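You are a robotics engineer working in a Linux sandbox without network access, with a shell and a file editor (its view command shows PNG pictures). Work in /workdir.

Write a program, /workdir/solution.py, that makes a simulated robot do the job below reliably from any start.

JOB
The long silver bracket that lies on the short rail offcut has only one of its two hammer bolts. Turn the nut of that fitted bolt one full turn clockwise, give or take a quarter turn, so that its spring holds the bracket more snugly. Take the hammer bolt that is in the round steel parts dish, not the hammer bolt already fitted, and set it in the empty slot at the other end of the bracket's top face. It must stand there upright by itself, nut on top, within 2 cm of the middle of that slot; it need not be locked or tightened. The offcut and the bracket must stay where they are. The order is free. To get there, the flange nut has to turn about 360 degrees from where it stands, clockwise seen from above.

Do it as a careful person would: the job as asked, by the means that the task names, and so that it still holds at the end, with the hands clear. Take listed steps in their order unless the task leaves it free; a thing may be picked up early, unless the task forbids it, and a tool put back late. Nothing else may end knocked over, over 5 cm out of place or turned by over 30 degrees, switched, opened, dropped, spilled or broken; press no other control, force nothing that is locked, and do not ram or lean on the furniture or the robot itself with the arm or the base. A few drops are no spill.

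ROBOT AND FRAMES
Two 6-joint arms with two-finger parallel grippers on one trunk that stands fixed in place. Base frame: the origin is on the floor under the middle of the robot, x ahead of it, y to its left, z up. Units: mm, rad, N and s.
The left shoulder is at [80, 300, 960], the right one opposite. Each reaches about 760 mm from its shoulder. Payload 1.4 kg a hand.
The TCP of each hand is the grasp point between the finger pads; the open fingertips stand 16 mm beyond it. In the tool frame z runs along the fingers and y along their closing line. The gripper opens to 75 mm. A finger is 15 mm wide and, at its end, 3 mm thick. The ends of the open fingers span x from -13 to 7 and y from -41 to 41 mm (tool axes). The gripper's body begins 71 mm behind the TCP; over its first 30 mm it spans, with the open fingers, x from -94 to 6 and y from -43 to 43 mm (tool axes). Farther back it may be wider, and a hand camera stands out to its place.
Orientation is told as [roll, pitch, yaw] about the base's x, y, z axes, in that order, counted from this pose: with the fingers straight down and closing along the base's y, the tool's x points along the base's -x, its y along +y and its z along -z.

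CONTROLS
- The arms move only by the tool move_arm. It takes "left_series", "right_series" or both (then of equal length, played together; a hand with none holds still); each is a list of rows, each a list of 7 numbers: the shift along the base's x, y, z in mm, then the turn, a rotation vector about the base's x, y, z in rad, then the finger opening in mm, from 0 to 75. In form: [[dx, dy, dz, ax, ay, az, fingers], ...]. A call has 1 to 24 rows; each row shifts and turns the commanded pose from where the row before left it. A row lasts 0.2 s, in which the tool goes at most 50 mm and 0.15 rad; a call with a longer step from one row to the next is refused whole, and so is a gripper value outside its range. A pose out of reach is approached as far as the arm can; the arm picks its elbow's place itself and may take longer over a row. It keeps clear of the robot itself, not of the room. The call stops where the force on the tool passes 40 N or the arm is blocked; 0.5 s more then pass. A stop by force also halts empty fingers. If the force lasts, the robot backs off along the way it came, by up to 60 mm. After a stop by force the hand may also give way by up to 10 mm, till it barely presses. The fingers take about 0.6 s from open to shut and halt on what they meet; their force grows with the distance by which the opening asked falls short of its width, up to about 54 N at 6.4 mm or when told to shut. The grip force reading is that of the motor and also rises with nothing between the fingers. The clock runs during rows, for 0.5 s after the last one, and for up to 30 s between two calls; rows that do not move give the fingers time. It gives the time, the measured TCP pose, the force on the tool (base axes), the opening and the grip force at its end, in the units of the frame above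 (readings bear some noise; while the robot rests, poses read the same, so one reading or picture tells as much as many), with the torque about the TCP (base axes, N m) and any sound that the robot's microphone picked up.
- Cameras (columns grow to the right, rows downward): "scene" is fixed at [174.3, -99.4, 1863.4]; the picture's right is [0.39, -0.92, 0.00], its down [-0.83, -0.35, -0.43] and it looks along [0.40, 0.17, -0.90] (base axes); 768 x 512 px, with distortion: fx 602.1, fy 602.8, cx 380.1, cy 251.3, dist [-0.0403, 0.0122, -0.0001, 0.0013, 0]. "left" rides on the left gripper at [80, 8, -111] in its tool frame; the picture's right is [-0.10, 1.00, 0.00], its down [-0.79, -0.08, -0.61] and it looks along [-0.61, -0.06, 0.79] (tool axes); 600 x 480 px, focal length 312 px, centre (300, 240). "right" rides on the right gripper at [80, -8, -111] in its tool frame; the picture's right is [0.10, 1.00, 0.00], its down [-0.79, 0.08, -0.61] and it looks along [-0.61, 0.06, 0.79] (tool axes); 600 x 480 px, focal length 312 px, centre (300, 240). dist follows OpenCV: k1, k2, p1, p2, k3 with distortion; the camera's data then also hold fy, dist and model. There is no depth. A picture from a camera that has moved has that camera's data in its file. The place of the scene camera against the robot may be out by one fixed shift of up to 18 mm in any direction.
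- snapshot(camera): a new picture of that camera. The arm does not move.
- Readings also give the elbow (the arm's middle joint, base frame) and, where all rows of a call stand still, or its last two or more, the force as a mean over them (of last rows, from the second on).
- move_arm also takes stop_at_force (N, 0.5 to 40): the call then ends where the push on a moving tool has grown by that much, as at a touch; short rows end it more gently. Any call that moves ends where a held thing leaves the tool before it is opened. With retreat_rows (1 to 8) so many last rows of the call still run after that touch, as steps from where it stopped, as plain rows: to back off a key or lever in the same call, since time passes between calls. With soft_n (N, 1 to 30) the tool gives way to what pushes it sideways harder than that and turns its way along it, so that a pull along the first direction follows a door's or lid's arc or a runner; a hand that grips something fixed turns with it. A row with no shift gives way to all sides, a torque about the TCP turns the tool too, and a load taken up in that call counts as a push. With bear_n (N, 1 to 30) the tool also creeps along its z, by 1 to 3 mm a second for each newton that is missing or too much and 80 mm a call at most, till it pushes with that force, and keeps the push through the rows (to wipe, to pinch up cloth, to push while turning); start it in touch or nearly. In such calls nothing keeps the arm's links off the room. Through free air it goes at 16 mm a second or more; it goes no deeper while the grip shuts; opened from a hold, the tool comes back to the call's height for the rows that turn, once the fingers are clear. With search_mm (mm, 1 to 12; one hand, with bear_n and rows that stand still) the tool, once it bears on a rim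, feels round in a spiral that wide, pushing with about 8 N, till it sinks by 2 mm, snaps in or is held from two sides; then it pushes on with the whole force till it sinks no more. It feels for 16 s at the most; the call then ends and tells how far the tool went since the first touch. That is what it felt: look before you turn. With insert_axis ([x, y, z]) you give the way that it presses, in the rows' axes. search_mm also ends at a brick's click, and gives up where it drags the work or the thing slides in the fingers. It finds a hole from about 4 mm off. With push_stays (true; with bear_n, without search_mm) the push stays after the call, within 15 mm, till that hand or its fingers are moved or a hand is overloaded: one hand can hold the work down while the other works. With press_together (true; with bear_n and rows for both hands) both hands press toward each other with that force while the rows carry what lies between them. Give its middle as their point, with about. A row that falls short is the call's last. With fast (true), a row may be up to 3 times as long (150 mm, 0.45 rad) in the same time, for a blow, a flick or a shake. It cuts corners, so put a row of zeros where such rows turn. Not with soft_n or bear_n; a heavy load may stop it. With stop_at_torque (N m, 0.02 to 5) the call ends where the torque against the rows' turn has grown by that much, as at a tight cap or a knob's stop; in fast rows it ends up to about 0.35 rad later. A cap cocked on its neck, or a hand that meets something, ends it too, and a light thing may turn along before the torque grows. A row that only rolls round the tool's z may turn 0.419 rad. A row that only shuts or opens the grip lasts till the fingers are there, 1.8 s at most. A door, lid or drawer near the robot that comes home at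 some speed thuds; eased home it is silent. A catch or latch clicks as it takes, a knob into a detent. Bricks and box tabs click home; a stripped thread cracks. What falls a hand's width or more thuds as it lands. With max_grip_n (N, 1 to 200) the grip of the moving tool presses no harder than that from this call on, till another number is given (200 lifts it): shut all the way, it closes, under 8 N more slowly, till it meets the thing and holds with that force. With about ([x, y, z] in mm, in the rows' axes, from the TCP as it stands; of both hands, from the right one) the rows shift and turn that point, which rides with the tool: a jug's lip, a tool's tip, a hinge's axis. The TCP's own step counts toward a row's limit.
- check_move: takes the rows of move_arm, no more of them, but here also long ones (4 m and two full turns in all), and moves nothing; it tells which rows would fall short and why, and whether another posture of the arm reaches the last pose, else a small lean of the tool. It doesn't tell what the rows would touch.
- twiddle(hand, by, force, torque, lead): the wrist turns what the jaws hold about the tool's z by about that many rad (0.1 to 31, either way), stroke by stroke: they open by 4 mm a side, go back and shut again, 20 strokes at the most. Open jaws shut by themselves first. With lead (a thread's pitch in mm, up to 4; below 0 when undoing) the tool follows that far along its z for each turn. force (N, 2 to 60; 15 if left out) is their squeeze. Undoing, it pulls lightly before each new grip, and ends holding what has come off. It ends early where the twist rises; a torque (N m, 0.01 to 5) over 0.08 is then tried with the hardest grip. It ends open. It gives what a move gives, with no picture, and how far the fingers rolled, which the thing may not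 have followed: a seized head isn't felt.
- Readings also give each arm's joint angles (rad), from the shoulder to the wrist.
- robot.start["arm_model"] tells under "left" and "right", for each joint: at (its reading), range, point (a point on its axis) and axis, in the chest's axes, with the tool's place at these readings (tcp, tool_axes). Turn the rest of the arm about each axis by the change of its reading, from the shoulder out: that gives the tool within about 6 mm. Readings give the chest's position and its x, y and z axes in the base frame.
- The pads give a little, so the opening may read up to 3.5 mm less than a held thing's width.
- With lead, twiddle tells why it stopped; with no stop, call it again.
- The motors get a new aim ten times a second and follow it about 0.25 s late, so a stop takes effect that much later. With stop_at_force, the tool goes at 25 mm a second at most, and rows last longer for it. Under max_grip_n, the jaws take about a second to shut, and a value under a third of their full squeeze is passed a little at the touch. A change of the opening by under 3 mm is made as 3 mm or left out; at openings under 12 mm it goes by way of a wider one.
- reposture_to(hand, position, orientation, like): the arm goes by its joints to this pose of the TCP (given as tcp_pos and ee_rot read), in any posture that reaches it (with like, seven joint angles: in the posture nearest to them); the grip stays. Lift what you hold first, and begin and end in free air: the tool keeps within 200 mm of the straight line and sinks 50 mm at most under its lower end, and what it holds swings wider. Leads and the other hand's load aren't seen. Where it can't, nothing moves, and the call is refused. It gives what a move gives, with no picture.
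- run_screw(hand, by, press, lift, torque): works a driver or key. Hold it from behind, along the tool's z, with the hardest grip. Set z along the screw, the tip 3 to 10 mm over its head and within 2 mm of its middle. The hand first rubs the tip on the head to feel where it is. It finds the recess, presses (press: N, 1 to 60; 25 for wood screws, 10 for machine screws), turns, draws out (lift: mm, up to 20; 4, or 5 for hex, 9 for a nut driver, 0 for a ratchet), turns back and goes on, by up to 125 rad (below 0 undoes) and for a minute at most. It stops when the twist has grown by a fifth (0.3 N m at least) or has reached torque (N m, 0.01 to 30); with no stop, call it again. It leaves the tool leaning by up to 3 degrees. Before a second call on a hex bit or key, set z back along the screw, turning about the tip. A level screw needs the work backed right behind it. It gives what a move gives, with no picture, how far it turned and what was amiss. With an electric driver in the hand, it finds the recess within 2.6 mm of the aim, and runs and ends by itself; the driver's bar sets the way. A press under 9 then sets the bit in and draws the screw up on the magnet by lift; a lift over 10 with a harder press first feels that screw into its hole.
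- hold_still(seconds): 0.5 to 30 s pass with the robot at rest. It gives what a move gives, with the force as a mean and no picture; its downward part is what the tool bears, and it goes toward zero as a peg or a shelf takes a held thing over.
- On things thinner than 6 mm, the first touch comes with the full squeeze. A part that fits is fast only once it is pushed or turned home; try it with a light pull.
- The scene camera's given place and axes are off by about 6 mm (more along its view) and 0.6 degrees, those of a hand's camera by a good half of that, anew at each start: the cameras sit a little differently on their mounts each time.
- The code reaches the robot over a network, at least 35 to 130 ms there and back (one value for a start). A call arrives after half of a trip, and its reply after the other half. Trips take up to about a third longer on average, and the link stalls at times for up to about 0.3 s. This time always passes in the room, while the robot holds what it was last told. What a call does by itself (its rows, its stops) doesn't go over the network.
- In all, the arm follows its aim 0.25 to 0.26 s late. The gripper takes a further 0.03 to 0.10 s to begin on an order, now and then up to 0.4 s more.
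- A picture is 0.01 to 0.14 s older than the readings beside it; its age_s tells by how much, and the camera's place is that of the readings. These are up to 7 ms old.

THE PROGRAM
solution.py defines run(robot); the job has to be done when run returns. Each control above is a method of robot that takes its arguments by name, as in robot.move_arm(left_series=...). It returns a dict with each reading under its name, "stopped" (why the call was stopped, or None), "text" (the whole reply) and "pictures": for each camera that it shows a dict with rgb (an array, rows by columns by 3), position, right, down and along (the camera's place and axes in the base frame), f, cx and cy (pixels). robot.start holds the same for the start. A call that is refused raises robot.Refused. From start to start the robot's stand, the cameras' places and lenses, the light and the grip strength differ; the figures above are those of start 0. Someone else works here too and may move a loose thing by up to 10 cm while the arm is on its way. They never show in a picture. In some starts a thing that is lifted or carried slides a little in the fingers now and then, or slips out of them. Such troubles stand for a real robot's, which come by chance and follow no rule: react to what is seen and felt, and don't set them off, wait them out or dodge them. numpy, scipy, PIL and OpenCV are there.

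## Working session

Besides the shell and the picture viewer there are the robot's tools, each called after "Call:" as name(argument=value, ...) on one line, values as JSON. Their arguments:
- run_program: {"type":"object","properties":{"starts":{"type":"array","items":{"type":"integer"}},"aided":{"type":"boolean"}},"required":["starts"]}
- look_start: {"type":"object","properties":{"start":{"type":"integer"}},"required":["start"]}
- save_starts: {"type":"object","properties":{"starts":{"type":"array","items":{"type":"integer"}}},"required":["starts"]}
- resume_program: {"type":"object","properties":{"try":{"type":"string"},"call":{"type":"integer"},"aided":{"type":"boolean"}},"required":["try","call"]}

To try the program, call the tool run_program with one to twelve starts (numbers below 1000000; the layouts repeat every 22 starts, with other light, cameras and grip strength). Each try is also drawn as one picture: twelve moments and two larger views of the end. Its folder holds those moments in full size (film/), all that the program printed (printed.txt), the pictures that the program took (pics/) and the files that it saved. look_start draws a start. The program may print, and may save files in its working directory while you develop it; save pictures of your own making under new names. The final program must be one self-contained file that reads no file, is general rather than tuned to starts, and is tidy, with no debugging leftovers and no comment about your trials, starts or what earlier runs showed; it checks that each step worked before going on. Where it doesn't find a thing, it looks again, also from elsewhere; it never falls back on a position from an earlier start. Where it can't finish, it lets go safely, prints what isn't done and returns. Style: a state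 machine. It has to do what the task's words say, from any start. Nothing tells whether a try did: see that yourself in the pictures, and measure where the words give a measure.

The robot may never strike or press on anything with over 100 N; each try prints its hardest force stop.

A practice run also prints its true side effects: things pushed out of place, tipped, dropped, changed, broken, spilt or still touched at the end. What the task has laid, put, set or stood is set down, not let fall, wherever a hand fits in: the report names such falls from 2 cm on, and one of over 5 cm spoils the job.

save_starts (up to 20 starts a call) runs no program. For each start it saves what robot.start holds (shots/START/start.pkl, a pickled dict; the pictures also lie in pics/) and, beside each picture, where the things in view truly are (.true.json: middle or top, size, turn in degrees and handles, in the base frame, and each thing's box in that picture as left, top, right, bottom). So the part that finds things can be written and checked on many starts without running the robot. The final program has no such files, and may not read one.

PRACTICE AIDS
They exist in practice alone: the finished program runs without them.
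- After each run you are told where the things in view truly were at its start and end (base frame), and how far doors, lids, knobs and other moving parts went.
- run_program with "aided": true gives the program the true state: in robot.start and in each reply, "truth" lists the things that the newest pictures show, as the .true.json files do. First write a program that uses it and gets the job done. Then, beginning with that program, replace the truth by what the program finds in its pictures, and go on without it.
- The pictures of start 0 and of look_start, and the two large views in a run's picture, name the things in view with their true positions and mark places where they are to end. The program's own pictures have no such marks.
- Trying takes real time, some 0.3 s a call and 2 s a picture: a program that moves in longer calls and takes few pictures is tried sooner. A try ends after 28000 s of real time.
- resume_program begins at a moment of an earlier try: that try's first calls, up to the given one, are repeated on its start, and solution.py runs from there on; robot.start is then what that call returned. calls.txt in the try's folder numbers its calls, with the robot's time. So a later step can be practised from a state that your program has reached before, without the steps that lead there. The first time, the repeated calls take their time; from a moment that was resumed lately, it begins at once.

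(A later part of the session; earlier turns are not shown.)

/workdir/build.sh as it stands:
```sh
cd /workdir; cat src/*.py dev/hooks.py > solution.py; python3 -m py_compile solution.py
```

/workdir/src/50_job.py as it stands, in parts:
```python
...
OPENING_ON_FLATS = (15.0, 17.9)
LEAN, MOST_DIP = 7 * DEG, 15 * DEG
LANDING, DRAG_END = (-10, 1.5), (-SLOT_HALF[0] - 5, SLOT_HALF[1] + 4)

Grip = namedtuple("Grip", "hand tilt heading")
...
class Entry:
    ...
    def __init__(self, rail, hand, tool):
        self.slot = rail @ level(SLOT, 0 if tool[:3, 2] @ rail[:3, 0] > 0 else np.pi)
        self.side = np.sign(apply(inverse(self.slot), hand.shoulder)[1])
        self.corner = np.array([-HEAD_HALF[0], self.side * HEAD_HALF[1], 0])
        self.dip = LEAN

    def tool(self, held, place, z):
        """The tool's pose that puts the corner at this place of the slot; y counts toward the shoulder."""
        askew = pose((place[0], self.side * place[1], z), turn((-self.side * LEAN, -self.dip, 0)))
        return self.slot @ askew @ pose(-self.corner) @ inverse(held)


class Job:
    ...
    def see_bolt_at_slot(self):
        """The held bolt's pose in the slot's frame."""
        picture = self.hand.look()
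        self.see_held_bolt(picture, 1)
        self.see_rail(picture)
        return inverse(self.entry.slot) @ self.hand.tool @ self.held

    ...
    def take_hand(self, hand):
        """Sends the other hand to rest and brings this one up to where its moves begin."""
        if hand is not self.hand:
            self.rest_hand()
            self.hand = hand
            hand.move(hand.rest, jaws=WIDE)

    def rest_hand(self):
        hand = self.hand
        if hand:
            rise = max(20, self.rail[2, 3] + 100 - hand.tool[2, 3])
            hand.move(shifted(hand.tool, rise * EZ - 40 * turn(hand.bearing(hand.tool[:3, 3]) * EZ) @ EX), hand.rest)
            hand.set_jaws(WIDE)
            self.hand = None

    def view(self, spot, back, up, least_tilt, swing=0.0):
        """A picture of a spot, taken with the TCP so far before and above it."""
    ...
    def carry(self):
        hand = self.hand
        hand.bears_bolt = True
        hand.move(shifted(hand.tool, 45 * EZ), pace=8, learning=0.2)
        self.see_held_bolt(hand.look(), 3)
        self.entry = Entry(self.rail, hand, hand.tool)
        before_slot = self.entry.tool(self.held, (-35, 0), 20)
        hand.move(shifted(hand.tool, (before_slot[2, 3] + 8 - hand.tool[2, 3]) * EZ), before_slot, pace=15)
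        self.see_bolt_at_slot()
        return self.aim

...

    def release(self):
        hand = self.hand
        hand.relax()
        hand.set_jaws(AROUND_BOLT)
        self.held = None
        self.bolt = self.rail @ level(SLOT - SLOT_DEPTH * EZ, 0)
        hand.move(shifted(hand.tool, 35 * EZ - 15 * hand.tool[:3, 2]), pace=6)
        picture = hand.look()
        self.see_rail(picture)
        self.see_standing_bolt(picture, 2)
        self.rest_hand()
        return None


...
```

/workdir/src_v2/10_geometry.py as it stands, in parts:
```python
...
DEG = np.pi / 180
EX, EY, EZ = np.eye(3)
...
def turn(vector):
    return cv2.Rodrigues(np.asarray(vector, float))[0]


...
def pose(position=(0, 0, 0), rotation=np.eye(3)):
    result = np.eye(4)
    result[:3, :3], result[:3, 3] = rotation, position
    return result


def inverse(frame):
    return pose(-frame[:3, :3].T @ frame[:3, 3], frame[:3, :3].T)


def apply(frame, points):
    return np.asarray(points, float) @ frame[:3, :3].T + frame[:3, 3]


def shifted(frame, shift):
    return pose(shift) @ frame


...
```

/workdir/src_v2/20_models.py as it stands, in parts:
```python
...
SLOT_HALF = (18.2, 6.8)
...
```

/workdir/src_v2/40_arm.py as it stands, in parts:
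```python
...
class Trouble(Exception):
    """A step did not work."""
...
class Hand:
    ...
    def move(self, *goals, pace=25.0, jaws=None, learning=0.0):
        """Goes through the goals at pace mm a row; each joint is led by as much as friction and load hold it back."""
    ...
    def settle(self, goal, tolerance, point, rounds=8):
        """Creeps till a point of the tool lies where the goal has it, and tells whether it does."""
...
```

Call:
run_program(starts=[6,16,18,20], aided=true)

```text
start 6: the program ran to its end; ended at 76 s after 46 calls; force stops 0; side effects: none; picture: runs/019_start6/film.png
truly, at the start (base frame, mm): flange nut middle [585.0, 212.0, 976.0], turned to 0.0 degrees (shut 0.0, open 1438.0); hammer bolt middle [610.0, -70.0, 890.0], turned 180.0 degrees; long bracket middle [569.0, 162.0, 916.0], turned 90.0 degrees; rail offcut middle [585.0, 212.0, 900.0], turned 90.0 degrees; hammer bolt middle [585.0, 212.0, 962.0], turned -180.0 degrees; sprung washer middle [585.0, 212.0, 961.0], slid to 11.0 (shut 0.0, open 18.0); sprung washer middle [610.0, -70.0, 878.0], slid to -0.0 (shut 0.0, open 18.0); flange nut middle [610.0, -70.0, 904.0], turned to 0.0 degrees (shut 0.0, open 1438.0); steel parts dish middle [610.0, -70.0, 871.0], turned 180.0 degrees; ring spanner middle [797.0, 304.0, 854.0], turned -168.0 degrees; marker pen middle [810.0, 220.0, 859.0], turned -155.0 degrees; short bracket middle [770.0, 80.0, 856.0], turned -110.0 degrees
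truly, at the end (base frame, mm): flange nut middle [585.0, 212.0, 976.0], turned to 0.0 degrees (shut 0.0, open 1438.0); hammer bolt middle [583.0, 111.0, 976.0], turned 180.0 degrees; long bracket middle [569.0, 162.0, 916.0], turned 90.0 degrees; rail offcut middle [585.0, 212.0, 900.0], turned 90.0 degrees; hammer bolt middle [585.0, 212.0, 962.0], turned 180.0 degrees; sprung washer middle [585.0, 212.0, 961.0], slid to 11.0 (shut 0.0, open 18.0); sprung washer middle [583.0, 111.0, 964.0], slid to -0.0 (shut 0.0, open 18.0); flange nut middle [583.0, 111.0, 990.0], turned to 0.0 degrees (shut 0.0, open 1438.0); ring spanner middle [797.0, 304.0, 854.0], turned -168.0 degrees; steel parts dish middle [610.0, -70.0, 871.0], turned -180.0 degrees; marker pen middle [810.0, 220.0, 859.0], turned -155.0 degrees; short bracket middle [770.0, 80.0, 856.0], turned -110.0 degrees
truly, parts that move: flange nut turns from 0 (shut) to 1438 (open) degrees: 0 at the start, 0 to 0 on the way, 0 at the end; sprung washer slides from 0 (shut) to 18 (open) mm: 11 at the start, -0 to 11 on the way, -0 at the end; flange nut turns from 0 (shut) to 1438 (open) degrees: 0 at the start, 0 to 0 on the way, -0 at the end; flange nut turns from 0 (shut) to 1438 (open) degrees: 0 at the start, 0 to 0 on the way, 0 at the end; flange nut turns from 0 (shut) to 1438 (open) degrees: 0 at the start, 0 to 0 on the way, 0 at the end; flange nut turns from 0 (shut) to 1438 (open) degrees: 0 at the start, 0 to 0 on the way, 0 at the end; flange nut turns from 0 (shut) to 1438 (open) degrees: 0 at the start, 0 to 0 on the way, 0 at the end; flange nut turns from 0 (shut) to 1438 (open) degrees: 0 at the start, 0 to 0 on the way, 0 at the end

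start 16: the program ran to its end; ended at 70 s after 43 calls; force stops 0; side effects: none; picture: runs/019_start16/film.png
truly, at the start (base frame, mm): flange nut middle [535.0, 162.0, 976.0], turned to 0.0 degrees (shut 0.0, open 1438.0); hammer bolt middle [560.0, -120.0, 890.0], turned 180.0 degrees; long bracket middle [519.0, 112.0, 916.0], turned 90.0 degrees; sprung washer middle [560.0, -120.0, 878.0], slid to -0.0 (shut 0.0, open 18.0); flange nut middle [560.0, -120.0, 904.0], turned to 0.0 degrees (shut 0.0, open 1438.0); steel parts dish middle [560.0, -120.0, 871.0], turned 180.0 degrees; rail offcut middle [535.0, 162.0, 900.0], turned 90.0 degrees; hammer bolt middle [535.0, 162.0, 962.0], turned -180.0 degrees; sprung washer middle [535.0, 162.0, 961.0], slid to 11.0 (shut 0.0, open 18.0); ring spanner middle [747.0, 254.0, 854.0], turned -168.0 degrees
truly, at the end (base frame, mm): flange nut middle [535.0, 162.0, 976.0], turned to 0.0 degrees (shut 0.0, open 1438.0); hammer bolt middle [533.0, 62.0, 976.0], turned -179.0 degrees; long bracket middle [519.0, 112.0, 916.0], turned 90.0 degrees; rail offcut middle [535.0, 162.0, 900.0], turned 90.0 degrees; hammer bolt middle [535.0, 162.0, 962.0], turned 180.0 degrees; sprung washer middle [535.0, 162.0, 961.0], slid to 11.0 (shut 0.0, open 18.0); steel parts dish middle [560.0, -120.0, 871.0], turned -180.0 degrees; sprung washer middle [533.0, 62.0, 964.0], slid to -0.0 (shut 0.0, open 18.0); flange nut middle [533.0, 62.0, 990.0], turned to 0.2 degrees (shut 0.0, open 1438.0); ring spanner middle [747.0, 254.0, 854.0], turned -168.0 degrees
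truly, parts that move: flange nut turns from 0 (shut) to 1438 (open) degrees: 0 at the start, 0 to 0 on the way, 0 at the end; sprung washer slides from 0 (shut) to 18 (open) mm: -0 at the start, -0 to 11 on the way, -0 at the end; flange nut turns from 0 (shut) to 1438 (open) degrees: 0 at the start, 0 to 0 on the way, 0 at the end; flange nut turns from 0 (shut) to 1438 (open) degrees: -0 at the start, -0 to -0 on the way, -0 at the end; flange nut turns from 0 (shut) to 1438 (open) degrees: 0 at the start, 0 to 0 on the way, 0 at the end; flange nut turns from 0 (shut) to 1438 (open) degrees: 0 at the start, 0 to 0 on the way, 0 at the end; flange nut turns from 0 (shut) to 1438 (open) degrees: 0 at the start, 0 to 0 on the way, 0 at the end; flange nut turns from 0 (shut) to 1438 (open) degrees: 0 at the start, 0 to 0 on the way, 0 at the end

start 18: the program ran to its end; ended at 67 s after 41 calls; force stops 0; side effects: none; picture: runs/019_start18/film.png
truly, at the start (base frame, mm): flange nut middle [535.0, 162.0, 976.0], turned to 0.0 degrees (shut 0.0, open 1438.0); hammer bolt middle [560.0, -120.0, 890.0], turned 180.0 degrees; long bracket middle [519.0, 112.0, 916.0], turned 90.0 degrees; sprung washer middle [560.0, -120.0, 878.0], slid to -0.0 (shut 0.0, open 18.0); flange nut middle [560.0, -120.0, 904.0], turned to 0.0 degrees (shut 0.0, open 1438.0); steel parts dish middle [560.0, -120.0, 871.0], turned 180.0 degrees; rail offcut middle [535.0, 162.0, 900.0], turned 90.0 degrees; hammer bolt middle [535.0, 162.0, 962.0], turned -180.0 degrees; sprung washer middle [535.0, 162.0, 961.0], slid to 11.0 (shut 0.0, open 18.0); ring spanner middle [747.0, 254.0, 854.0], turned -168.0 degrees
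truly, at the end (base frame, mm): flange nut middle [535.0, 162.0, 976.0], turned to 0.0 degrees (shut 0.0, open 1438.0); hammer bolt middle [533.0, 62.0, 976.0], turned -180.0 degrees; long bracket middle [519.0, 112.0, 916.0], turned 90.0 degrees; rail offcut middle [535.0, 162.0, 900.0], turned 90.0 degrees; hammer bolt middle [535.0, 162.0, 962.0], turned 180.0 degrees; sprung washer middle [535.0, 162.0, 961.0], slid to 11.0 (shut 0.0, open 18.0); sprung washer middle [533.0, 62.0, 964.0], slid to -0.0 (shut 0.0, open 18.0); steel parts dish middle [560.0, -120.0, 871.0], turned -180.0 degrees; flange nut middle [533.0, 62.0, 990.0], turned to 0.0 degrees (shut 0.0, open 1438.0); ring spanner middle [747.0, 254.0, 854.0], turned -168.0 degrees
truly, parts that move: flange nut turns from 0 (shut) to 1438 (open) degrees: 0 at the start, 0 to 0 on the way, 0 at the end; sprung washer slides from 0 (shut) to 18 (open) mm: -0 at the start, -0 to 11 on the way, -0 at the end; flange nut turns from 0 (shut) to 1438 (open) degrees: 0 at the start, 0 to 0 on the way, -0 at the end; flange nut turns from 0 (shut) to 1438 (open) degrees: 0 at the start, 0 to 0 on the way, 0 at the end; flange nut turns from 0 (shut) to 1438 (open) degrees: 0 at the start, 0 to 0 on the way, 0 at the end; flange nut turns from 0 (shut) to 1438 (open) degrees: 0 at the start, 0 to 0 on the way, 0 at the end; flange nut turns from 0 (shut) to 1438 (open) degrees: 0 at the start, 0 to 0 on the way, 0 at the end; flange nut turns from 0 (shut) to 1438 (open) degrees: 0 at the start, 0 to 0 on the way, 0 at the end

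start 20: the program ran to its end; ended at 80 s after 48 calls; force stops 0; side effects: none; picture: runs/019_start20/film.png
truly, at the start (base frame, mm): flange nut middle [535.0, 162.0, 976.0], turned to 0.0 degrees (shut 0.0, open 1438.0); hammer bolt middle [560.0, -120.0, 890.0], turned 180.0 degrees; long bracket middle [519.0, 112.0, 916.0], turned 90.0 degrees; sprung washer middle [560.0, -120.0, 878.0], slid to -0.0 (shut 0.0, open 18.0); flange nut middle [560.0, -120.0, 904.0], turned to 0.0 degrees (shut 0.0, open 1438.0); steel parts dish middle [560.0, -120.0, 871.0], turned 180.0 degrees; rail offcut middle [535.0, 162.0, 900.0], turned 90.0 degrees; hammer bolt middle [535.0, 162.0, 962.0], turned -180.0 degrees; sprung washer middle [535.0, 162.0, 961.0], slid to 11.0 (shut 0.0, open 18.0); ring spanner middle [747.0, 254.0, 854.0], turned -168.0 degrees
truly, at the end (base frame, mm): flange nut middle [535.0, 162.0, 976.0], turned to 0.0 degrees (shut 0.0, open 1438.0); hammer bolt middle [528.0, 62.0, 979.0], turned -180.0 degrees; long bracket middle [519.0, 112.0, 916.0], turned 90.0 degrees; rail offcut middle [535.0, 162.0, 900.0], turned 90.0 degrees; hammer bolt middle [535.0, 162.0, 962.0], turned -180.0 degrees; sprung washer middle [535.0, 162.0, 961.0], slid to 11.0 (shut 0.0, open 18.0); sprung washer middle [531.0, 62.0, 968.0], slid to -0.0 (shut 0.0, open 18.0); flange nut middle [525.0, 62.0, 993.0], turned to 0.0 degrees (shut 0.0, open 1438.0); steel parts dish middle [560.0, -120.0, 871.0], turned -180.0 degrees; ring spanner middle [747.0, 254.0, 854.0], turned -168.0 degrees
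truly, parts that move: flange nut turns from 0 (shut) to 1438 (open) degrees: 0 at the start, 0 to 0 on the way, 0 at the end; sprung washer slides from 0 (shut) to 18 (open) mm: -0 at the start, -0 to 11 on the way, -0 at the end; flange nut turns from 0 (shut) to 1438 (open) degrees: 0 at the start, 0 to 0 on the way, 0 at the end; flange nut turns from 0 (shut) to 1438 (open) degrees: 0 at the start, 0 to 0 on the way, 0 at the end; flange nut turns from 0 (shut) to 1438 (open) degrees: 0 at the start, 0 to 0 on the way, 0 at the end; flange nut turns from 0 (shut) to 1438 (open) degrees: 0 at the start, 0 to 0 on the way, 0 at the end; flange nut turns from 0 (shut) to 1438 (open) degrees: 0 at the start, 0 to 0 on the way, 0 at the end; flange nut turns from 0 (shut) to 1438 (open) degrees: 0 at the start, 0 to 0 on the way, 0 at the end
```

```bash
cd /workdir && for s in 6 16 18 20; do echo "--- $s"; grep plan runs/019_start$s/notes.txt; sed -n '/== aim/,$p' runs/019_start$s/notes.txt | cut -c1-200 | grep -v ' rail q'; done
```

```text
--- 6
[10] plan right 62.00 11.72
[27] == aim
[28] moved [-0.5 -0.9 -2. ] [-0.6  0.7  0.1] elbow 0.74 [-1.0, -0.2, -1.0] [0.02, 0.05, -0.11]
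[30] held q 0.48/143 [ 6.03  0.01 14.1 ] [-0.05  0.18  0.02] 16.60 [([582.0, 113.0, 990.0], -180.0, 7)]
[30] AT SLOT [-13.84  -1.28   4.35] [19.79 10.67  9.34] [ 6.38 -6.18  0.43] [-4.7, -3.6, -2.6] [0.02, 0.03, 0.0]
[31] moved [ 0.3 -1.6  1.8] [-0.3  0.2 -0.4] elbow 0.74 [-1.2, -2.1, -2.3] [-0.01, 0.02, 0.06]
[32] moved [-0.5 -0.2  2.2] [-0.   0.1  0.1] elbow 0.75 [1.8, 2.6, -2.1] [-0.02, 0.07, -0.02]
[32] settle True [-0.67 -0.27  2.2 ] elbow 0.75
[32] == insert
[33] moved [3.9 4.3 8. ] [ 1.5 -1.4  0. ] elbow 1.01 [6.6, 6.8, 0.3] [0.0, 0.0, -0.01]
[35] held q 0.43/109 [ 6.03 -0.02 14.18] [ 0.16 -0.48  0.07] 16.60 [([579.0, 108.0, 981.0], 180.0, 10)]
[35] AT SLOT [-15.28  -5.36  -5.56] [18.2   5.99  1.44] [ 8.7  -8.82 -0.16] [7.5, 6.4, 0.3] [-0.06, 0.02, -0.05]
[36] moved [ 5.4  4.7 13.4] [ 2.3 -2.3  0.1] elbow 1.05 [5.7, 4.8, -0.7] [0.02, -0.08, -0.06]
[38] held q 0.43/103 [ 5.98 -0.02 14.25] [-0.13 -0.22 -0.04] 16.60 [([580.0, 108.0, 978.0], -180.0, 11)]
[38] AT SLOT [-14.44  -4.85  -8.12] [18.88  6.62 -0.6 ] [ 9.4  -9.46  0.2 ] [5.5, 5.8, -0.7] [0.0, -0.13, -0.05]
[38] == release
[39] moved [ 1.  -0.5 -0.2] [ 0.1  0.  -0.2] elbow 1.05 [0.8, -0.3, -0.4] [0.03, 0.02, -0.03]
[40] jaws 54 53.60 [1.7, 2.4, 1.0] [0.01, 0.03, -0.02] [([583.0, 111.0, 976.0], 180.0, 0)]
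[41] moved [ 1.6 -1.  -3. ] [-0.   0.   0.2] elbow 1.01 [1.3, 0.9, -0.6] [0.03, -0.04, 0.06]
[43] bolt q 0.42/84 [585.48 128.04 946.66] vs slot [ 0.54 -0.29 -7.5 ] [([583.0, 111.0, 976.0], 180.0, 0)]
[45] moved [ 2.1 -2.2 -0.1] [ 0.  -0.2  0.1] elbow 1.79 [1.0, -0.3, -0.6] [0.01, -0.02, 0.0]
[46] jaws 75 74.70 [-0.7, 0.9, -1.7] [-0.01, -0.04, -0.04] [([583.0, 111.0, 976.0], 180.0, 0)]
--- 16
[11] plan right 42.00 11.04
[29] == aim
[30] moved [-2.4 -0.  -2.5] [-0.3  0.6  0.3] elbow 0.93 [-5.3, -4.2, -3.7] [-0.04, 0.03, -0.02]
[32] held q 0.42/139 [ 5.5   0.12 15.73] [-0.2  -0.19 -0.47] 16.60 [([532.0, 65.0, 990.0], 180.0, 10)]
[32] AT SLOT [-14.18  -0.32   4.45] [19.31 12.02  9.53] [ 6.5  -6.26  1.07] [-4.7, -4.6, -3.3] [-0.05, 0.03, 0.02]
[33] moved [-1.1 -0.2 -1.2] [-0.1  0.1  0.1] elbow 0.95 [4.8, 5.7, 0.9] [-0.07, 0.07, 0.05]
[33] settle True [-1.27 -0.32 -1.21] elbow 0.95
[33] == insert
[34] moved [3.4 6.2 7. ] [ 1.2 -1.4  0. ] elbow 1.16 [6.1, 4.9, 1.1] [-0.03, 0.04, 0.08]
[36] held q 0.42/106 [ 5.71  0.12 15.42] [-0.14  0.63 -0.2 ] 16.60 [([528.0, 58.0, 979.0], 179.0, 13)]
[36] AT SLOT [-17.85  -6.05  -7.05] [15.71  5.4  -0.52] [ 7.88 -8.31 -0.16] [5.9, 5.2, 0.7] [-0.05, 0.06, 0.06]
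[36] == release
[37] moved [ 0.1  0.3 -0.3] [-0. -0.  0.] elbow 1.16 [-1.9, -2.2, -2.0] [0.07, -0.03, 0.06]
[38] jaws 54 53.80 [-1.6, -2.2, -1.4] [0.07, -0.01, 0.03] [([533.0, 62.0, 976.0], -179.0, 0)]
[39] moved [-0.7  1.2 -5.5] [-0.2  0.3  0.2] elbow 1.03 [-5.7, -5.7, -5.6] [0.1, -0.07, -0.04]
[41] bolt q 0.46/84 [535.19  56.17 974.61] vs slot [-0.14  0.13 -8.02] [([533.0, 62.0, 976.0], -179.0, 0)]
[42] moved [ 0.3 -0.7  2.4] [-0.  -0.9 -0.1] elbow 1.98 [0.3, 1.1, -1.2] [-0.02, -0.08, -0.04]
[43] jaws 75 74.70 [0.8, 0.9, -0.4] [-0.02, -0.03, 0.01] [([533.0, 62.0, 976.0], -179.0, 0)]
--- 18
[10] plan right 42.00 11.90
[27] == aim
[28] moved [-0.4  0.8 -1.6] [-0.1 -0.  -0.1] elbow 0.96 [-6.7, -6.5, -5.0] [0.07, -0.05, -0.08]
[30] held q 0.43/138 [ 4.7  -0.02 15.35] [-0.03  0.14  0.06] 16.80 [([535.0, 66.0, 991.0], -180.0, 11)]
[30] AT SLOT [-11.77   1.57   5.56] [21.87 13.37 11.06] [ 6.94 -6.85  0.22] [-5.3, -5.4, -4.0] [0.1, -0.03, -0.07]
[31] moved [-0.1  0.3 -2.1] [-0.1 -0.  -0. ] elbow 0.99 [4.0, 5.0, 0.4] [-0.05, 0.05, 0.02]
[31] settle True [-0.05  0.17 -2.1 ] elbow 0.99
[31] == insert
[32] moved [2.4 5.5 7.3] [ 1.5 -1.3  0.1] elbow 1.19 [5.0, 5.4, 0.5] [-0.04, 0.08, 0.04]
[34] held q 0.45/102 [ 4.5  -0.12 15.41] [ 0.33 -0.47 -0.09] 16.80 [([529.0, 58.0, 979.0], 180.0, 13)]
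[34] AT SLOT [-17.25  -5.81  -6.93] [16.33  5.48 -0.1 ] [ 8.34 -8.65 -0.38] [6.9, 4.9, 1.0] [-0.06, 0.05, 0.03]
[34] == release
[35] moved [ 0.5  0.2 -0.6] [-0.   0.  -0.1] elbow 1.20 [1.5, 1.0, 1.0] [0.05, 0.02, -0.02]
[36] jaws 54 53.80 [1.9, 2.3, 0.3] [0.03, -0.02, 0.0] [([533.0, 62.0, 976.0], -180.0, 0)]
[37] moved [-0.3  1.4 -2.8] [-0.   0.1  0.2] elbow 1.07 [0.9, 0.1, -2.8] [0.04, -0.03, 0.07]
[39] bolt q 0.48/84 [524.04  72.72 955.28] vs slot [ 0.7  -0.26 -7.82] [([533.0, 62.0, 976.0], -180.0, 0)]
[40] moved [-0.3  0.9  2.8] [-0.1 -0.5 -0.2] elbow 1.89 [1.3, 1.4, 0.2] [0.01, -0.06, -0.05]
[41] jaws 75 74.60 [1.1, 1.1, 0.7] [-0.03, -0.06, -0.04] [([533.0, 62.0, 976.0], -180.0, 0)]
--- 20
[10] plan right 42.00 10.80
[28] == aim
[29] moved [0.8 1.2 0.1] [0.1 0.2 0.4] elbow 0.95 [-1.8, -1.4, -1.3] [0.0, 0.07, -0.05]
[31] held q 0.50/141 [ 5.42  0.03 16.16] [-0.08 -0.2  -0.3 ] 16.80 [([535.0, 67.0, 993.0], 180.0, 11)]
[31] AT SLOT [-10.86   1.71   6.86] [22.64 13.86 12.22] [ 7.05 -6.57  0.83] [-2.8, -1.4, -2.4] [-0.03, 0.02, -0.03]
[32] moved [-0.3  1.2 -1.6] [0.1 0.2 0.3] elbow 0.97 [5.0, 4.5, 1.2] [-0.04, 0.11, 0.06]
[32] settle True [-0.54  1.26 -1.57] elbow 0.97
[32] == insert
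[33] moved [4.  4.7 8.4] [ 1.5 -1.5 -0.2] elbow 1.19 [5.1, 5.3, 1.7] [-0.02, 0.03, 0.03]
[35] held q 0.49/111 [ 5.49  0.04 15.99] [ 0.01  0.41 -0.03] 16.80 [([529.0, 58.0, 980.0], 179.0, 13)]
[35] AT SLOT [-16.72  -6.19  -5.76] [16.83  5.18  0.87] [ 8.19 -8.39 -0.25] [4.8, 4.5, 0.7] [0.02, -0.02, 0.01]
[36] moved [ 5.7  3.7 15.1] [ 1.7 -2.1 -0. ] elbow 1.22 [2.4, 3.1, 3.2] [-0.1, 0.02, 0.0]
[38] held q 0.50/109 [ 5.55  0.01 15.88] [0.04 0.14 0.24] 16.80 [([530.0, 59.0, 980.0], 179.0, 14)]
[38] AT SLOT [-16.16  -5.    -5.92] [17.3   6.33  1.18] [ 8.87 -8.94 -0.18] [3.6, 3.4, 3.2] [-0.12, 0.05, 0.0]
[39] moved [ 5.2  4.1 15.6] [ 1.5 -2.  -0. ] elbow 1.22 [1.8, 1.3, 4.3] [-0.06, 0.05, 0.05]
[41] held q 0.52/109 [ 5.58 -0.03 15.84] [-0.03 -0.04  0.1 ] 16.80 [([530.0, 59.0, 980.0], 179.0, 14)]
[41] AT SLOT [-16.08  -4.96  -6.04] [17.32  6.51  1.15] [ 8.75 -9.13  0.05] [1.1, 1.1, 3.8] [-0.05, 0.08, 0.01]
[41] == release
[42] moved [-0.  -0.8  0.7] [-0.   0.1  0.1] elbow 1.22 [-3.6, -4.3, -2.6] [0.07, -0.12, 0.03]
[43] jaws 54 53.50 [0.4, -0.5, -0.5] [-0.04, 0.01, -0.02] [([528.0, 62.0, 979.0], -180.0, 14)]
[44] moved [ 2.6 -0.7 -1.8] [-0.2  0.1  0.1] elbow 1.08 [1.3, -0.8, -3.1] [0.02, -0.04, 0.05]
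[46] bolt q 0.30/84 [536.29  64.98 951.66] vs slot [ 1.37  2.34 -6.19] [([528.0, 62.0, 979.0], -180.0, 14)]
[47] moved [1.3 0.2 2.4] [ 0.2 -0.6  0.2] elbow 1.88 [1.3, 1.4, 1.8] [-0.02, -0.04, -0.04]
[48] jaws 75 74.50 [2.2, 0.3, 0.5] [0.01, -0.06, 0.03] [([528.0, 62.0, 979.0], -180.0, 14)]
```

```bash
cd /workdir && python3 - <<'E'
p='src/50_job.py';s=open(p).read()
s=s.replace('''LEAN, MOST_DIP = 7 * DEG, 15 * DEG
LANDING, DRAG_END = (-10, 1.5), (-SLOT_HALF[0] - 5, SLOT_HALF[1] + 4)
''','''LEAN, MOST_DIP = 6 * DEG, 16 * DEG
LANDING, PAST_CORNER, PAST_END = (-10, 1.5), (-23, 11), (-24, 7)
''')
s=s.replace('''        self.dip = LEAN

    def tool(self, held, place, z):
        """The tool's pose that puts the corner at this place of the slot; y counts toward the shoulder."""
        askew = pose((place[0], self.side * place[1], z), turn((-self.side * LEAN, -self.dip, 0)))
        return self.slot @ askew @ pose(-self.corner) @ inverse(held)
''','''        self.hand = hand

    def tool(self, held, place, z, roll=LEAN, dip=LEAN):
        """The tool's pose that puts the corner at this place of the slot; y counts toward the shoulder."""
        askew = pose((place[0], self.side * place[1], z), turn((-self.side * roll, -dip, 0)))
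        return self.slot @ askew @ pose(-self.corner) @ inverse(held)

    def tool_in_reach(self, held, place, z, lean=LEAN):
        """Likewise, dipped by as much more as keeps the arm from stretching."""
        tools = [self.tool(held, place, z, lean, dip) for dip in np.arange(lean, MOST_DIP, DEG)]
        return next(filter(self.hand.reaches, tools), tools[-1])
''')
a=s.index("        before_slot = self.entry");b=s.index("    def release")
s=s[:a]+'''        before_slot = self.entry.tool_in_reach(self.held, (-35, 0), 20)
        hand.move(shifted(hand.tool, (before_slot[2, 3] + 8 - hand.tool[2, 3]) * EZ), before_slot, pace=15)
        self.see_bolt_at_slot()
        return self.aim

    def aim(self):
        hand, entry = self.hand, self.entry
        hand.move(entry.tool_in_reach(self.held, LANDING, 7), pace=3, learning=0.2)
        self.see_bolt_at_slot()
        hand.settle(entry.tool_in_reach(self.held, LANDING, 5), (3, 2, 3), apply(self.held, entry.corner), rounds=3)
        return self.insert

    def insert(self):
        hand, entry = self.hand, self.entry
        hand.move(entry.tool_in_reach(self.held, LANDING, -6), entry.tool_in_reach(self.held, PAST_CORNER, -14),
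                  entry.tool_in_reach(self.held, PAST_END, -15, 0), pace=2)
        for _ in range(3):
            bolt = self.see_bolt_at_slot()
            if apply(bolt, [entry.corner, -entry.corner])[:, 2].max() < -2.5:
                return self.release
            hand.move(entry.tool_in_reach(self.held, PAST_END, -22, 0), pace=2)
        raise Trouble("the head does not go into the slot")

'''+s[b:]
open(p,'w').write(s)
E
sh build.sh
```

```text
(no output)
```

Call:
run_program(starts=[6,16,20,28], aided=true)

```text
start 6: the program ran to its end; ended at 76 s after 45 calls; force stops 0; side effects: none; picture: runs/020_start6/film.png
truly, at the start (base frame, mm): flange nut middle [585.0, 212.0, 976.0], turned to 0.0 degrees (shut 0.0, open 1438.0); hammer bolt middle [610.0, -70.0, 890.0], turned 180.0 degrees; long bracket middle [569.0, 162.0, 916.0], turned 90.0 degrees; rail offcut middle [585.0, 212.0, 900.0], turned 90.0 degrees; hammer bolt middle [585.0, 212.0, 962.0], turned -180.0 degrees; sprung washer middle [585.0, 212.0, 961.0], slid to 11.0 (shut 0.0, open 18.0); sprung washer middle [610.0, -70.0, 878.0], slid to -0.0 (shut 0.0, open 18.0); flange nut middle [610.0, -70.0, 904.0], turned to 0.0 degrees (shut 0.0, open 1438.0); steel parts dish middle [610.0, -70.0, 871.0], turned 180.0 degrees; ring spanner middle [797.0, 304.0, 854.0], turned -168.0 degrees; marker pen middle [810.0, 220.0, 859.0], turned -155.0 degrees; short bracket middle [770.0, 80.0, 856.0], turned -110.0 degrees
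truly, at the end (base frame, mm): flange nut middle [585.0, 212.0, 976.0], turned to 0.0 degrees (shut 0.0, open 1438.0); hammer bolt middle [582.0, 111.0, 976.0], turned 180.0 degrees; long bracket middle [569.0, 162.0, 916.0], turned 90.0 degrees; rail offcut middle [585.0, 212.0, 900.0], turned 90.0 degrees; hammer bolt middle [585.0, 212.0, 962.0], turned 180.0 degrees; sprung washer middle [585.0, 212.0, 961.0], slid to 11.0 (shut 0.0, open 18.0); sprung washer middle [582.0, 111.0, 964.0], slid to -0.0 (shut 0.0, open 18.0); flange nut middle [582.0, 111.0, 990.0], turned to 0.1 degrees (shut 0.0, open 1438.0); ring spanner middle [797.0, 304.0, 854.0], turned -168.0 degrees; steel parts dish middle [610.0, -70.0, 871.0], turned -180.0 degrees; marker pen middle [810.0, 220.0, 859.0], turned -155.0 degrees; short bracket middle [770.0, 80.0, 856.0], turned -110.0 degrees
truly, parts that move: flange nut turns from 0 (shut) to 1438 (open) degrees: 0 at the start, 0 to 0 on the way, 0 at the end; sprung washer slides from 0 (shut) to 18 (open) mm: 11 at the start, -0 to 11 on the way, -0 at the end; flange nut turns from 0 (shut) to 1438 (open) degrees: 0 at the start, 0 to 0 on the way, -0 at the end; flange nut turns from 0 (shut) to 1438 (open) degrees: 0 at the start, 0 to 0 on the way, 0 at the end; flange nut turns from 0 (shut) to 1438 (open) degrees: 0 at the start, 0 to 0 on the way, 0 at the end; flange nut turns from 0 (shut) to 1438 (open) degrees: 0 at the start, 0 to 0 on the way, 0 at the end; flange nut turns from 0 (shut) to 1438 (open) degrees: 0 at the start, 0 to 0 on the way, 0 at the end; flange nut turns from 0 (shut) to 1438 (open) degrees: 0 at the start, 0 to 0 on the way, 0 at the end

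start 16: the program ran to its end; ended at 74 s after 44 calls; force stops 0; side effects: none; picture: runs/020_start16/film.png
truly, at the start (base frame, mm): flange nut middle [535.0, 162.0, 976.0], turned to 0.0 degrees (shut 0.0, open 1438.0); hammer bolt middle [560.0, -120.0, 890.0], turned 180.0 degrees; long bracket middle [519.0, 112.0, 916.0], turned 90.0 degrees; sprung washer middle [560.0, -120.0, 878.0], slid to -0.0 (shut 0.0, open 18.0); flange nut middle [560.0, -120.0, 904.0], turned to 0.0 degrees (shut 0.0, open 1438.0); steel parts dish middle [560.0, -120.0, 871.0], turned 180.0 degrees; rail offcut middle [535.0, 162.0, 900.0], turned 90.0 degrees; hammer bolt middle [535.0, 162.0, 962.0], turned -180.0 degrees; sprung washer middle [535.0, 162.0, 961.0], slid to 11.0 (shut 0.0, open 18.0); ring spanner middle [747.0, 254.0, 854.0], turned -168.0 degrees
truly, at the end (base frame, mm): flange nut middle [535.0, 162.0, 976.0], turned to 0.0 degrees (shut 0.0, open 1438.0); hammer bolt middle [532.0, 61.0, 976.0], turned 180.0 degrees; long bracket middle [519.0, 112.0, 916.0], turned 90.0 degrees; rail offcut middle [535.0, 162.0, 900.0], turned 90.0 degrees; hammer bolt middle [535.0, 162.0, 962.0], turned 180.0 degrees; sprung washer middle [535.0, 162.0, 961.0], slid to 11.0 (shut 0.0, open 18.0); steel parts dish middle [560.0, -120.0, 871.0], turned -180.0 degrees; sprung washer middle [532.0, 61.0, 964.0], slid to -0.0 (shut 0.0, open 18.0); flange nut middle [532.0, 61.0, 990.0], turned to 0.0 degrees (shut 0.0, open 1438.0); ring spanner middle [747.0, 254.0, 854.0], turned -168.0 degrees
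truly, parts that move: flange nut turns from 0 (shut) to 1438 (open) degrees: 0 at the start, 0 to 0 on the way, 0 at the end; sprung washer slides from 0 (shut) to 18 (open) mm: -0 at the start, -0 to 11 on the way, -0 at the end; flange nut turns from 0 (shut) to 1438 (open) degrees: 0 at the start, 0 to 0 on the way, 0 at the end; flange nut turns from 0 (shut) to 1438 (open) degrees: -0 at the start, -0 to -0 on the way, -0 at the end; flange nut turns from 0 (shut) to 1438 (open) degrees: 0 at the start, 0 to 0 on the way, 0 at the end; flange nut turns from 0 (shut) to 1438 (open) degrees: 0 at the start, 0 to 0 on the way, 0 at the end; flange nut turns from 0 (shut) to 1438 (open) degrees: 0 at the start, 0 to 0 on the way, 0 at the end; flange nut turns from 0 (shut) to 1438 (open) degrees: 0 at the start, 0 to 0 on the way, 0 at the end

start 20: the program ran to its end; ended at 70 s after 44 calls; force stops 0; side effects: none; picture: runs/020_start20/film.png
truly, at the start (base frame, mm): flange nut middle [535.0, 162.0, 976.0], turned to 0.0 degrees (shut 0.0, open 1438.0); hammer bolt middle [560.0, -120.0, 890.0], turned 180.0 degrees; long bracket middle [519.0, 112.0, 916.0], turned 90.0 degrees; sprung washer middle [560.0, -120.0, 878.0], slid to -0.0 (shut 0.0, open 18.0); flange nut middle [560.0, -120.0, 904.0], turned to 0.0 degrees (shut 0.0, open 1438.0); steel parts dish middle [560.0, -120.0, 871.0], turned 180.0 degrees; rail offcut middle [535.0, 162.0, 900.0], turned 90.0 degrees; hammer bolt middle [535.0, 162.0, 962.0], turned -180.0 degrees; sprung washer middle [535.0, 162.0, 961.0], slid to 11.0 (shut 0.0, open 18.0); ring spanner middle [747.0, 254.0, 854.0], turned -168.0 degrees
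truly, at the end (base frame, mm): flange nut middle [535.0, 162.0, 976.0], turned to 0.0 degrees (shut 0.0, open 1438.0); hammer bolt middle [532.0, 61.0, 976.0], turned -180.0 degrees; long bracket middle [519.0, 112.0, 916.0], turned 90.0 degrees; flange nut middle [532.0, 61.0, 990.0], turned to 0.8 degrees (shut 0.0, open 1438.0); sprung washer middle [532.0, 61.0, 964.0], slid to -0.0 (shut 0.0, open 18.0); sprung washer middle [535.0, 162.0, 961.0], slid to 11.0 (shut 0.0, open 18.0); hammer bolt middle [535.0, 162.0, 962.0], turned 180.0 degrees; rail offcut middle [535.0, 162.0, 900.0], turned 90.0 degrees; steel parts dish middle [560.0, -120.0, 871.0], turned -180.0 degrees; short bracket middle [720.0, 30.0, 856.0], turned -110.0 degrees; marker pen middle [760.0, 170.0, 859.0], turned -155.0 degrees; ring spanner middle [747.0, 254.0, 854.0], turned -168.0 degrees
truly, parts that move: flange nut turns from 0 (shut) to 1438 (open) degrees: 0 at the start, 0 to 0 on the way, 0 at the end; sprung washer slides from 0 (shut) to 18 (open) mm: -0 at the start, -0 to 11 on the way, 11 at the end; flange nut turns from 0 (shut) to 1438 (open) degrees: 0 at the start, 0 to 0 on the way, -0 at the end; flange nut turns from 0 (shut) to 1438 (open) degrees: 0 at the start, 0 to 0 on the way, 0 at the end; flange nut turns from 0 (shut) to 1438 (open) degrees: 0 at the start, 0 to 0 on the way, 0 at the end; flange nut turns from 0 (shut) to 1438 (open) degrees: 0 at the start, 0 to 0 on the way, 0 at the end; flange nut turns from 0 (shut) to 1438 (open) degrees: 0 at the start, 0 to 0 on the way, 0 at the end; flange nut turns from 0 (shut) to 1438 (open) degrees: 0.6 at the start, 0.6 to 0.6 on the way, 0.6 at the end
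Not done: the right arm does not reach that far

start 28: the program ran to its end; ended at 86 s after 51 calls; force stops 0; side effects: none; picture: runs/020_start28/film.png
truly, at the start (base frame, mm): flange nut middle [585.0, 212.0, 976.0], turned to 0.0 degrees (shut 0.0, open 1438.0); hammer bolt middle [610.0, -70.0, 890.0], turned 180.0 degrees; long bracket middle [569.0, 162.0, 916.0], turned 90.0 degrees; rail offcut middle [585.0, 212.0, 900.0], turned 90.0 degrees; hammer bolt middle [585.0, 212.0, 962.0], turned -180.0 degrees; sprung washer middle [585.0, 212.0, 961.0], slid to 11.0 (shut 0.0, open 18.0); sprung washer middle [610.0, -70.0, 878.0], slid to -0.0 (shut 0.0, open 18.0); flange nut middle [610.0, -70.0, 904.0], turned to 0.0 degrees (shut 0.0, open 1438.0); steel parts dish middle [610.0, -70.0, 871.0], turned 180.0 degrees; ring spanner middle [797.0, 304.0, 854.0], turned -168.0 degrees; marker pen middle [810.0, 220.0, 859.0], turned -155.0 degrees; short bracket middle [770.0, 80.0, 856.0], turned -110.0 degrees
truly, at the end (base frame, mm): flange nut middle [585.0, 212.0, 976.0], turned to 0.0 degrees (shut 0.0, open 1438.0); hammer bolt middle [583.0, 111.0, 976.0], turned 179.0 degrees; long bracket middle [569.0, 162.0, 916.0], turned 90.0 degrees; rail offcut middle [585.0, 212.0, 900.0], turned 90.0 degrees; hammer bolt middle [585.0, 212.0, 962.0], turned 180.0 degrees; sprung washer middle [585.0, 212.0, 961.0], slid to 11.0 (shut 0.0, open 18.0); sprung washer middle [583.0, 111.0, 964.0], slid to -0.0 (shut 0.0, open 18.0); flange nut middle [583.0, 111.0, 990.0], turned to 0.4 degrees (shut 0.0, open 1438.0); ring spanner middle [797.0, 304.0, 854.0], turned -168.0 degrees; steel parts dish middle [610.0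, -70.0, 871.0], turned 180.0 degrees; marker pen middle [810.0, 220.0, 859.0], turned -155.0 degrees; short bracket middle [770.0, 80.0, 856.0], turned -110.0 degrees
truly, parts that move: flange nut turns from 0 (shut) to 1438 (open) degrees: 0 at the start, 0 to 0 on the way, 0 at the end; sprung washer slides from 0 (shut) to 18 (open) mm: 11 at the start, -0 to 11 on the way, -0 at the end; flange nut turns from 0 (shut) to 1438 (open) degrees: 0 at the start, 0 to 0 on the way, 0 at the end; flange nut turns from 0 (shut) to 1438 (open) degrees: 0 at the start, 0 to 0 on the way, 0 at the end; flange nut turns from 0 (shut) to 1438 (open) degrees: 0 at the start, 0 to 0 on the way, 0 at the end; flange nut turns from 0 (shut) to 1438 (open) degrees: 0 at the start, 0 to 0 on the way, 0 at the end; flange nut turns from 0 (shut) to 1438 (open) degrees: 0 at the start, 0 to 0 on the way, 0 at the end; flange nut turns from 0 (shut) to 1438 (open) degrees: 0 at the start, 0 to 0 on the way, 0 at the end
```

```bash
cd /workdir && for s in 6 16 20 28; do echo "--- $s"; grep plan runs/020_start$s/notes.txt; sed -n '/== insert/,$p' runs/020_start$s/notes.txt | cut -c1-200 | grep -v ' rail q'; done
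```

```text
--- 6
[11] plan right 64.00 11.82
[33] == insert
[35] moved [3.5 1.9 6.8] [ 1.6 -1.3 -0.1] elbow 0.77 [-5.2, -6.5, -2.3] [0.16, -0.03, 0.01]
[37] held q 0.45/100 [ 7.11  0.02 13.74] [-0.2  -0.94  0.15] 16.60 [([581.0, 111.0, 977.0], 180.0, 4)]
[37] AT SLOT [-15.88  -6.04  -8.35] [17.99  5.57 -4.21] [ 2.12 -6.24 -0.5 ] [-5.1, -6.3, -2.3] [0.13, -0.07, 0.06]
[37] == release
[38] moved [ 1.  -0.7  0.2] [ 0.1  0.  -0. ] elbow 0.77 [-0.2, -0.2, 0.0] [-0.06, 0.07, 0.01]
[39] jaws 54 53.60 [0.7, 1.3, 0.3] [0.02, 0.02, 0.03] [([582.0, 111.0, 976.0], 180.0, 0)]
[40] moved [ 1.  -0.7 -4.1] [-0.2  0.  -0.1] elbow 0.68 [1.2, 0.3, -1.7] [0.04, -0.03, 0.06]
[42] bolt q 0.41/84 [584.76 128.09 946.67] vs slot [-0.19 -0.24 -7.49] [([582.0, 111.0, 976.0], 180.0, 0)]
[44] moved [ 1.2 -1.  -1.3] [-0.1 -0.3 -0.1] elbow 1.78 [0.4, 1.4, -2.2] [-0.04, -0.09, -0.06]
[45] jaws 75 74.70 [2.0, 0.6, -0.5] [-0.01, -0.04, -0.01] [([582.0, 111.0, 976.0], 180.0, 0)]
--- 16
[10] plan right 44.00 12.31
[33] == insert
[35] moved [2.  1.4 7.9] [ 1.2 -1.2 -0.2] elbow 0.79 [-5.9, -5.8, -3.4] [0.12, -0.02, 0.03]
[37] held q 0.42/107 [ 6.33  0.1  16.2 ] [ 0.08  0.11 -0.19] 16.60 [([530.0, 61.0, 977.0], 180.0, 5)]
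[37] AT SLOT [-18.25  -6.65  -7.21] [15.83  5.03 -5.61] [ 1.02 -2.33 -0.51] [-4.8, -5.8, -2.0] [0.15, -0.04, 0.03]
[37] == release
[38] moved [ 0.8 -0.5  0.3] [-0.  -0.  -0.1] elbow 0.79 [1.7, 1.3, 1.5] [0.02, -0.02, 0.02]
[39] jaws 54 53.80 [2.8, 2.1, 1.4] [-0.01, -0.01, 0.0] [([532.0, 61.0, 976.0], 180.0, 0)]
[40] moved [ 0.1 -0.9 -0.1] [0.2 0.3 0.3] elbow 0.43 [-3.7, -4.2, -2.9] [0.04, -0.03, 0.08]
[42] bolt q 0.46/84 [535.65  55.45 974.45] vs slot [ 0.32 -0.58 -8.19] [([532.0, 61.0, 976.0], 180.0, 0)]
[43] moved [-1.5 -1.3  3. ] [ 0.1 -0.7  0.2] elbow 1.98 [2.6, 1.4, 2.3] [-0.03, -0.04, -0.05]
[44] jaws 75 74.70 [1.1, 1.9, 0.1] [-0.02, -0.03, -0.01] [([532.0, 61.0, 976.0], 180.0, 0)]
--- 20
[10] plan right 44.00 10.89
[38] == insert
[40] moved [2.9 1.8 8. ] [ 1.2 -1.2 -0.2] elbow 0.75 [-5.9, -5.7, -2.6] [0.07, -0.02, 0.01]
[42] held q 0.50/109 [ 6.72 -0.03 16.19] [ 0.11  0.65 -0.06] 16.80 [([531.0, 61.0, 977.0], 180.0, 3)]
[42] AT SLOT [-18.77  -6.61  -7.22] [15.36  4.98 -6.63] [ 1.17 -0.6  -0.67] [-4.8, -5.0, -2.8] [0.16, 0.02, 0.02]
[42] == release
[43] moved [ 0.5 -0.4  0.5] [ 0.1  0.  -0. ] elbow 0.75 [-1.4, -1.2, -0.9] [0.02, -0.01, 0.02]
[44] jaws 54 53.50 [-0.8, -0.8, -1.4] [0.01, -0.03, 0.02] [([532.0, 61.0, 976.0], -180.0, 0)]
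[44] TROUBLE in move the right arm does not reach that far 
--- 28
[10] plan right 64.00 10.87
[35] == insert
[37] moved [ 3.6  1.7 10.5] [ 1.4 -1.4 -0.1] elbow 0.76 [-7.8, -9.2, -3.6] [0.05, -0.03, 0.08]
[39] held q 0.57/110 [ 5.78  0.08 15.05] [-0.63 -1.04  0.03] 16.80 [([580.0, 110.0, 981.0], 180.0, 5)]
[39] AT SLOT [-15.23  -6.19  -4.81] [18.5   5.63 -0.04] [ 2.05 -7.35 -0.17] [-4.0, -6.4, -2.5] [0.11, -0.05, 0.06]
[40] moved [ 6.9  0.3 13.6] [ 1.3 -2.2 -1. ] elbow 0.72 [0.3, -1.6, -0.5] [-0.07, 0.01, 0.07]
[42] held q 0.53/101 [ 5.79  0.09 15.03] [-0.09 -0.31 -0.15] 16.80 [([580.0, 111.0, 977.0], 179.0, 5)]
[42] AT SLOT [-14.79  -5.78  -8.42] [19.07  5.64 -3.65] [ 1.1  -7.65 -0.9 ] [1.0, -2.3, -0.2] [-0.06, 0.03, 0.06]
[42] == release
[43] moved [ 1.  -0.   0.4] [-0. -0.  0.] elbow 0.70 [-2.0, -3.9, -2.4] [0.05, -0.05, -0.01]
[44] jaws 54 53.70 [-5.3, -4.5, -1.7] [0.02, -0.05, 0.04] [([583.0, 111.0, 976.0], 179.0, 0)]
[45] moved [  3.6   4.6 -14.6] [-1.   0.6  0. ] elbow 0.47 [7.1, 6.5, 1.7] [-0.02, -0.01, -0.02]
[48] bolt q 0.49/84 [583.   125.21 964.85] vs slot [ 1.03 -0.31 -7.51] [([583.0, 111.0, 976.0], 179.0, 0)]
[50] moved [1.6 2.4 2.5] [-0.4 -0.8  0.1] elbow 1.86 [-0.6, 2.5, -2.7] [-0.05, -0.11, -0.11]
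[51] jaws 75 74.70 [2.2, 1.7, -0.6] [-0.05, -0.02, -0.05] [([583.0, 111.0, 976.0], 179.0, 0)]
```

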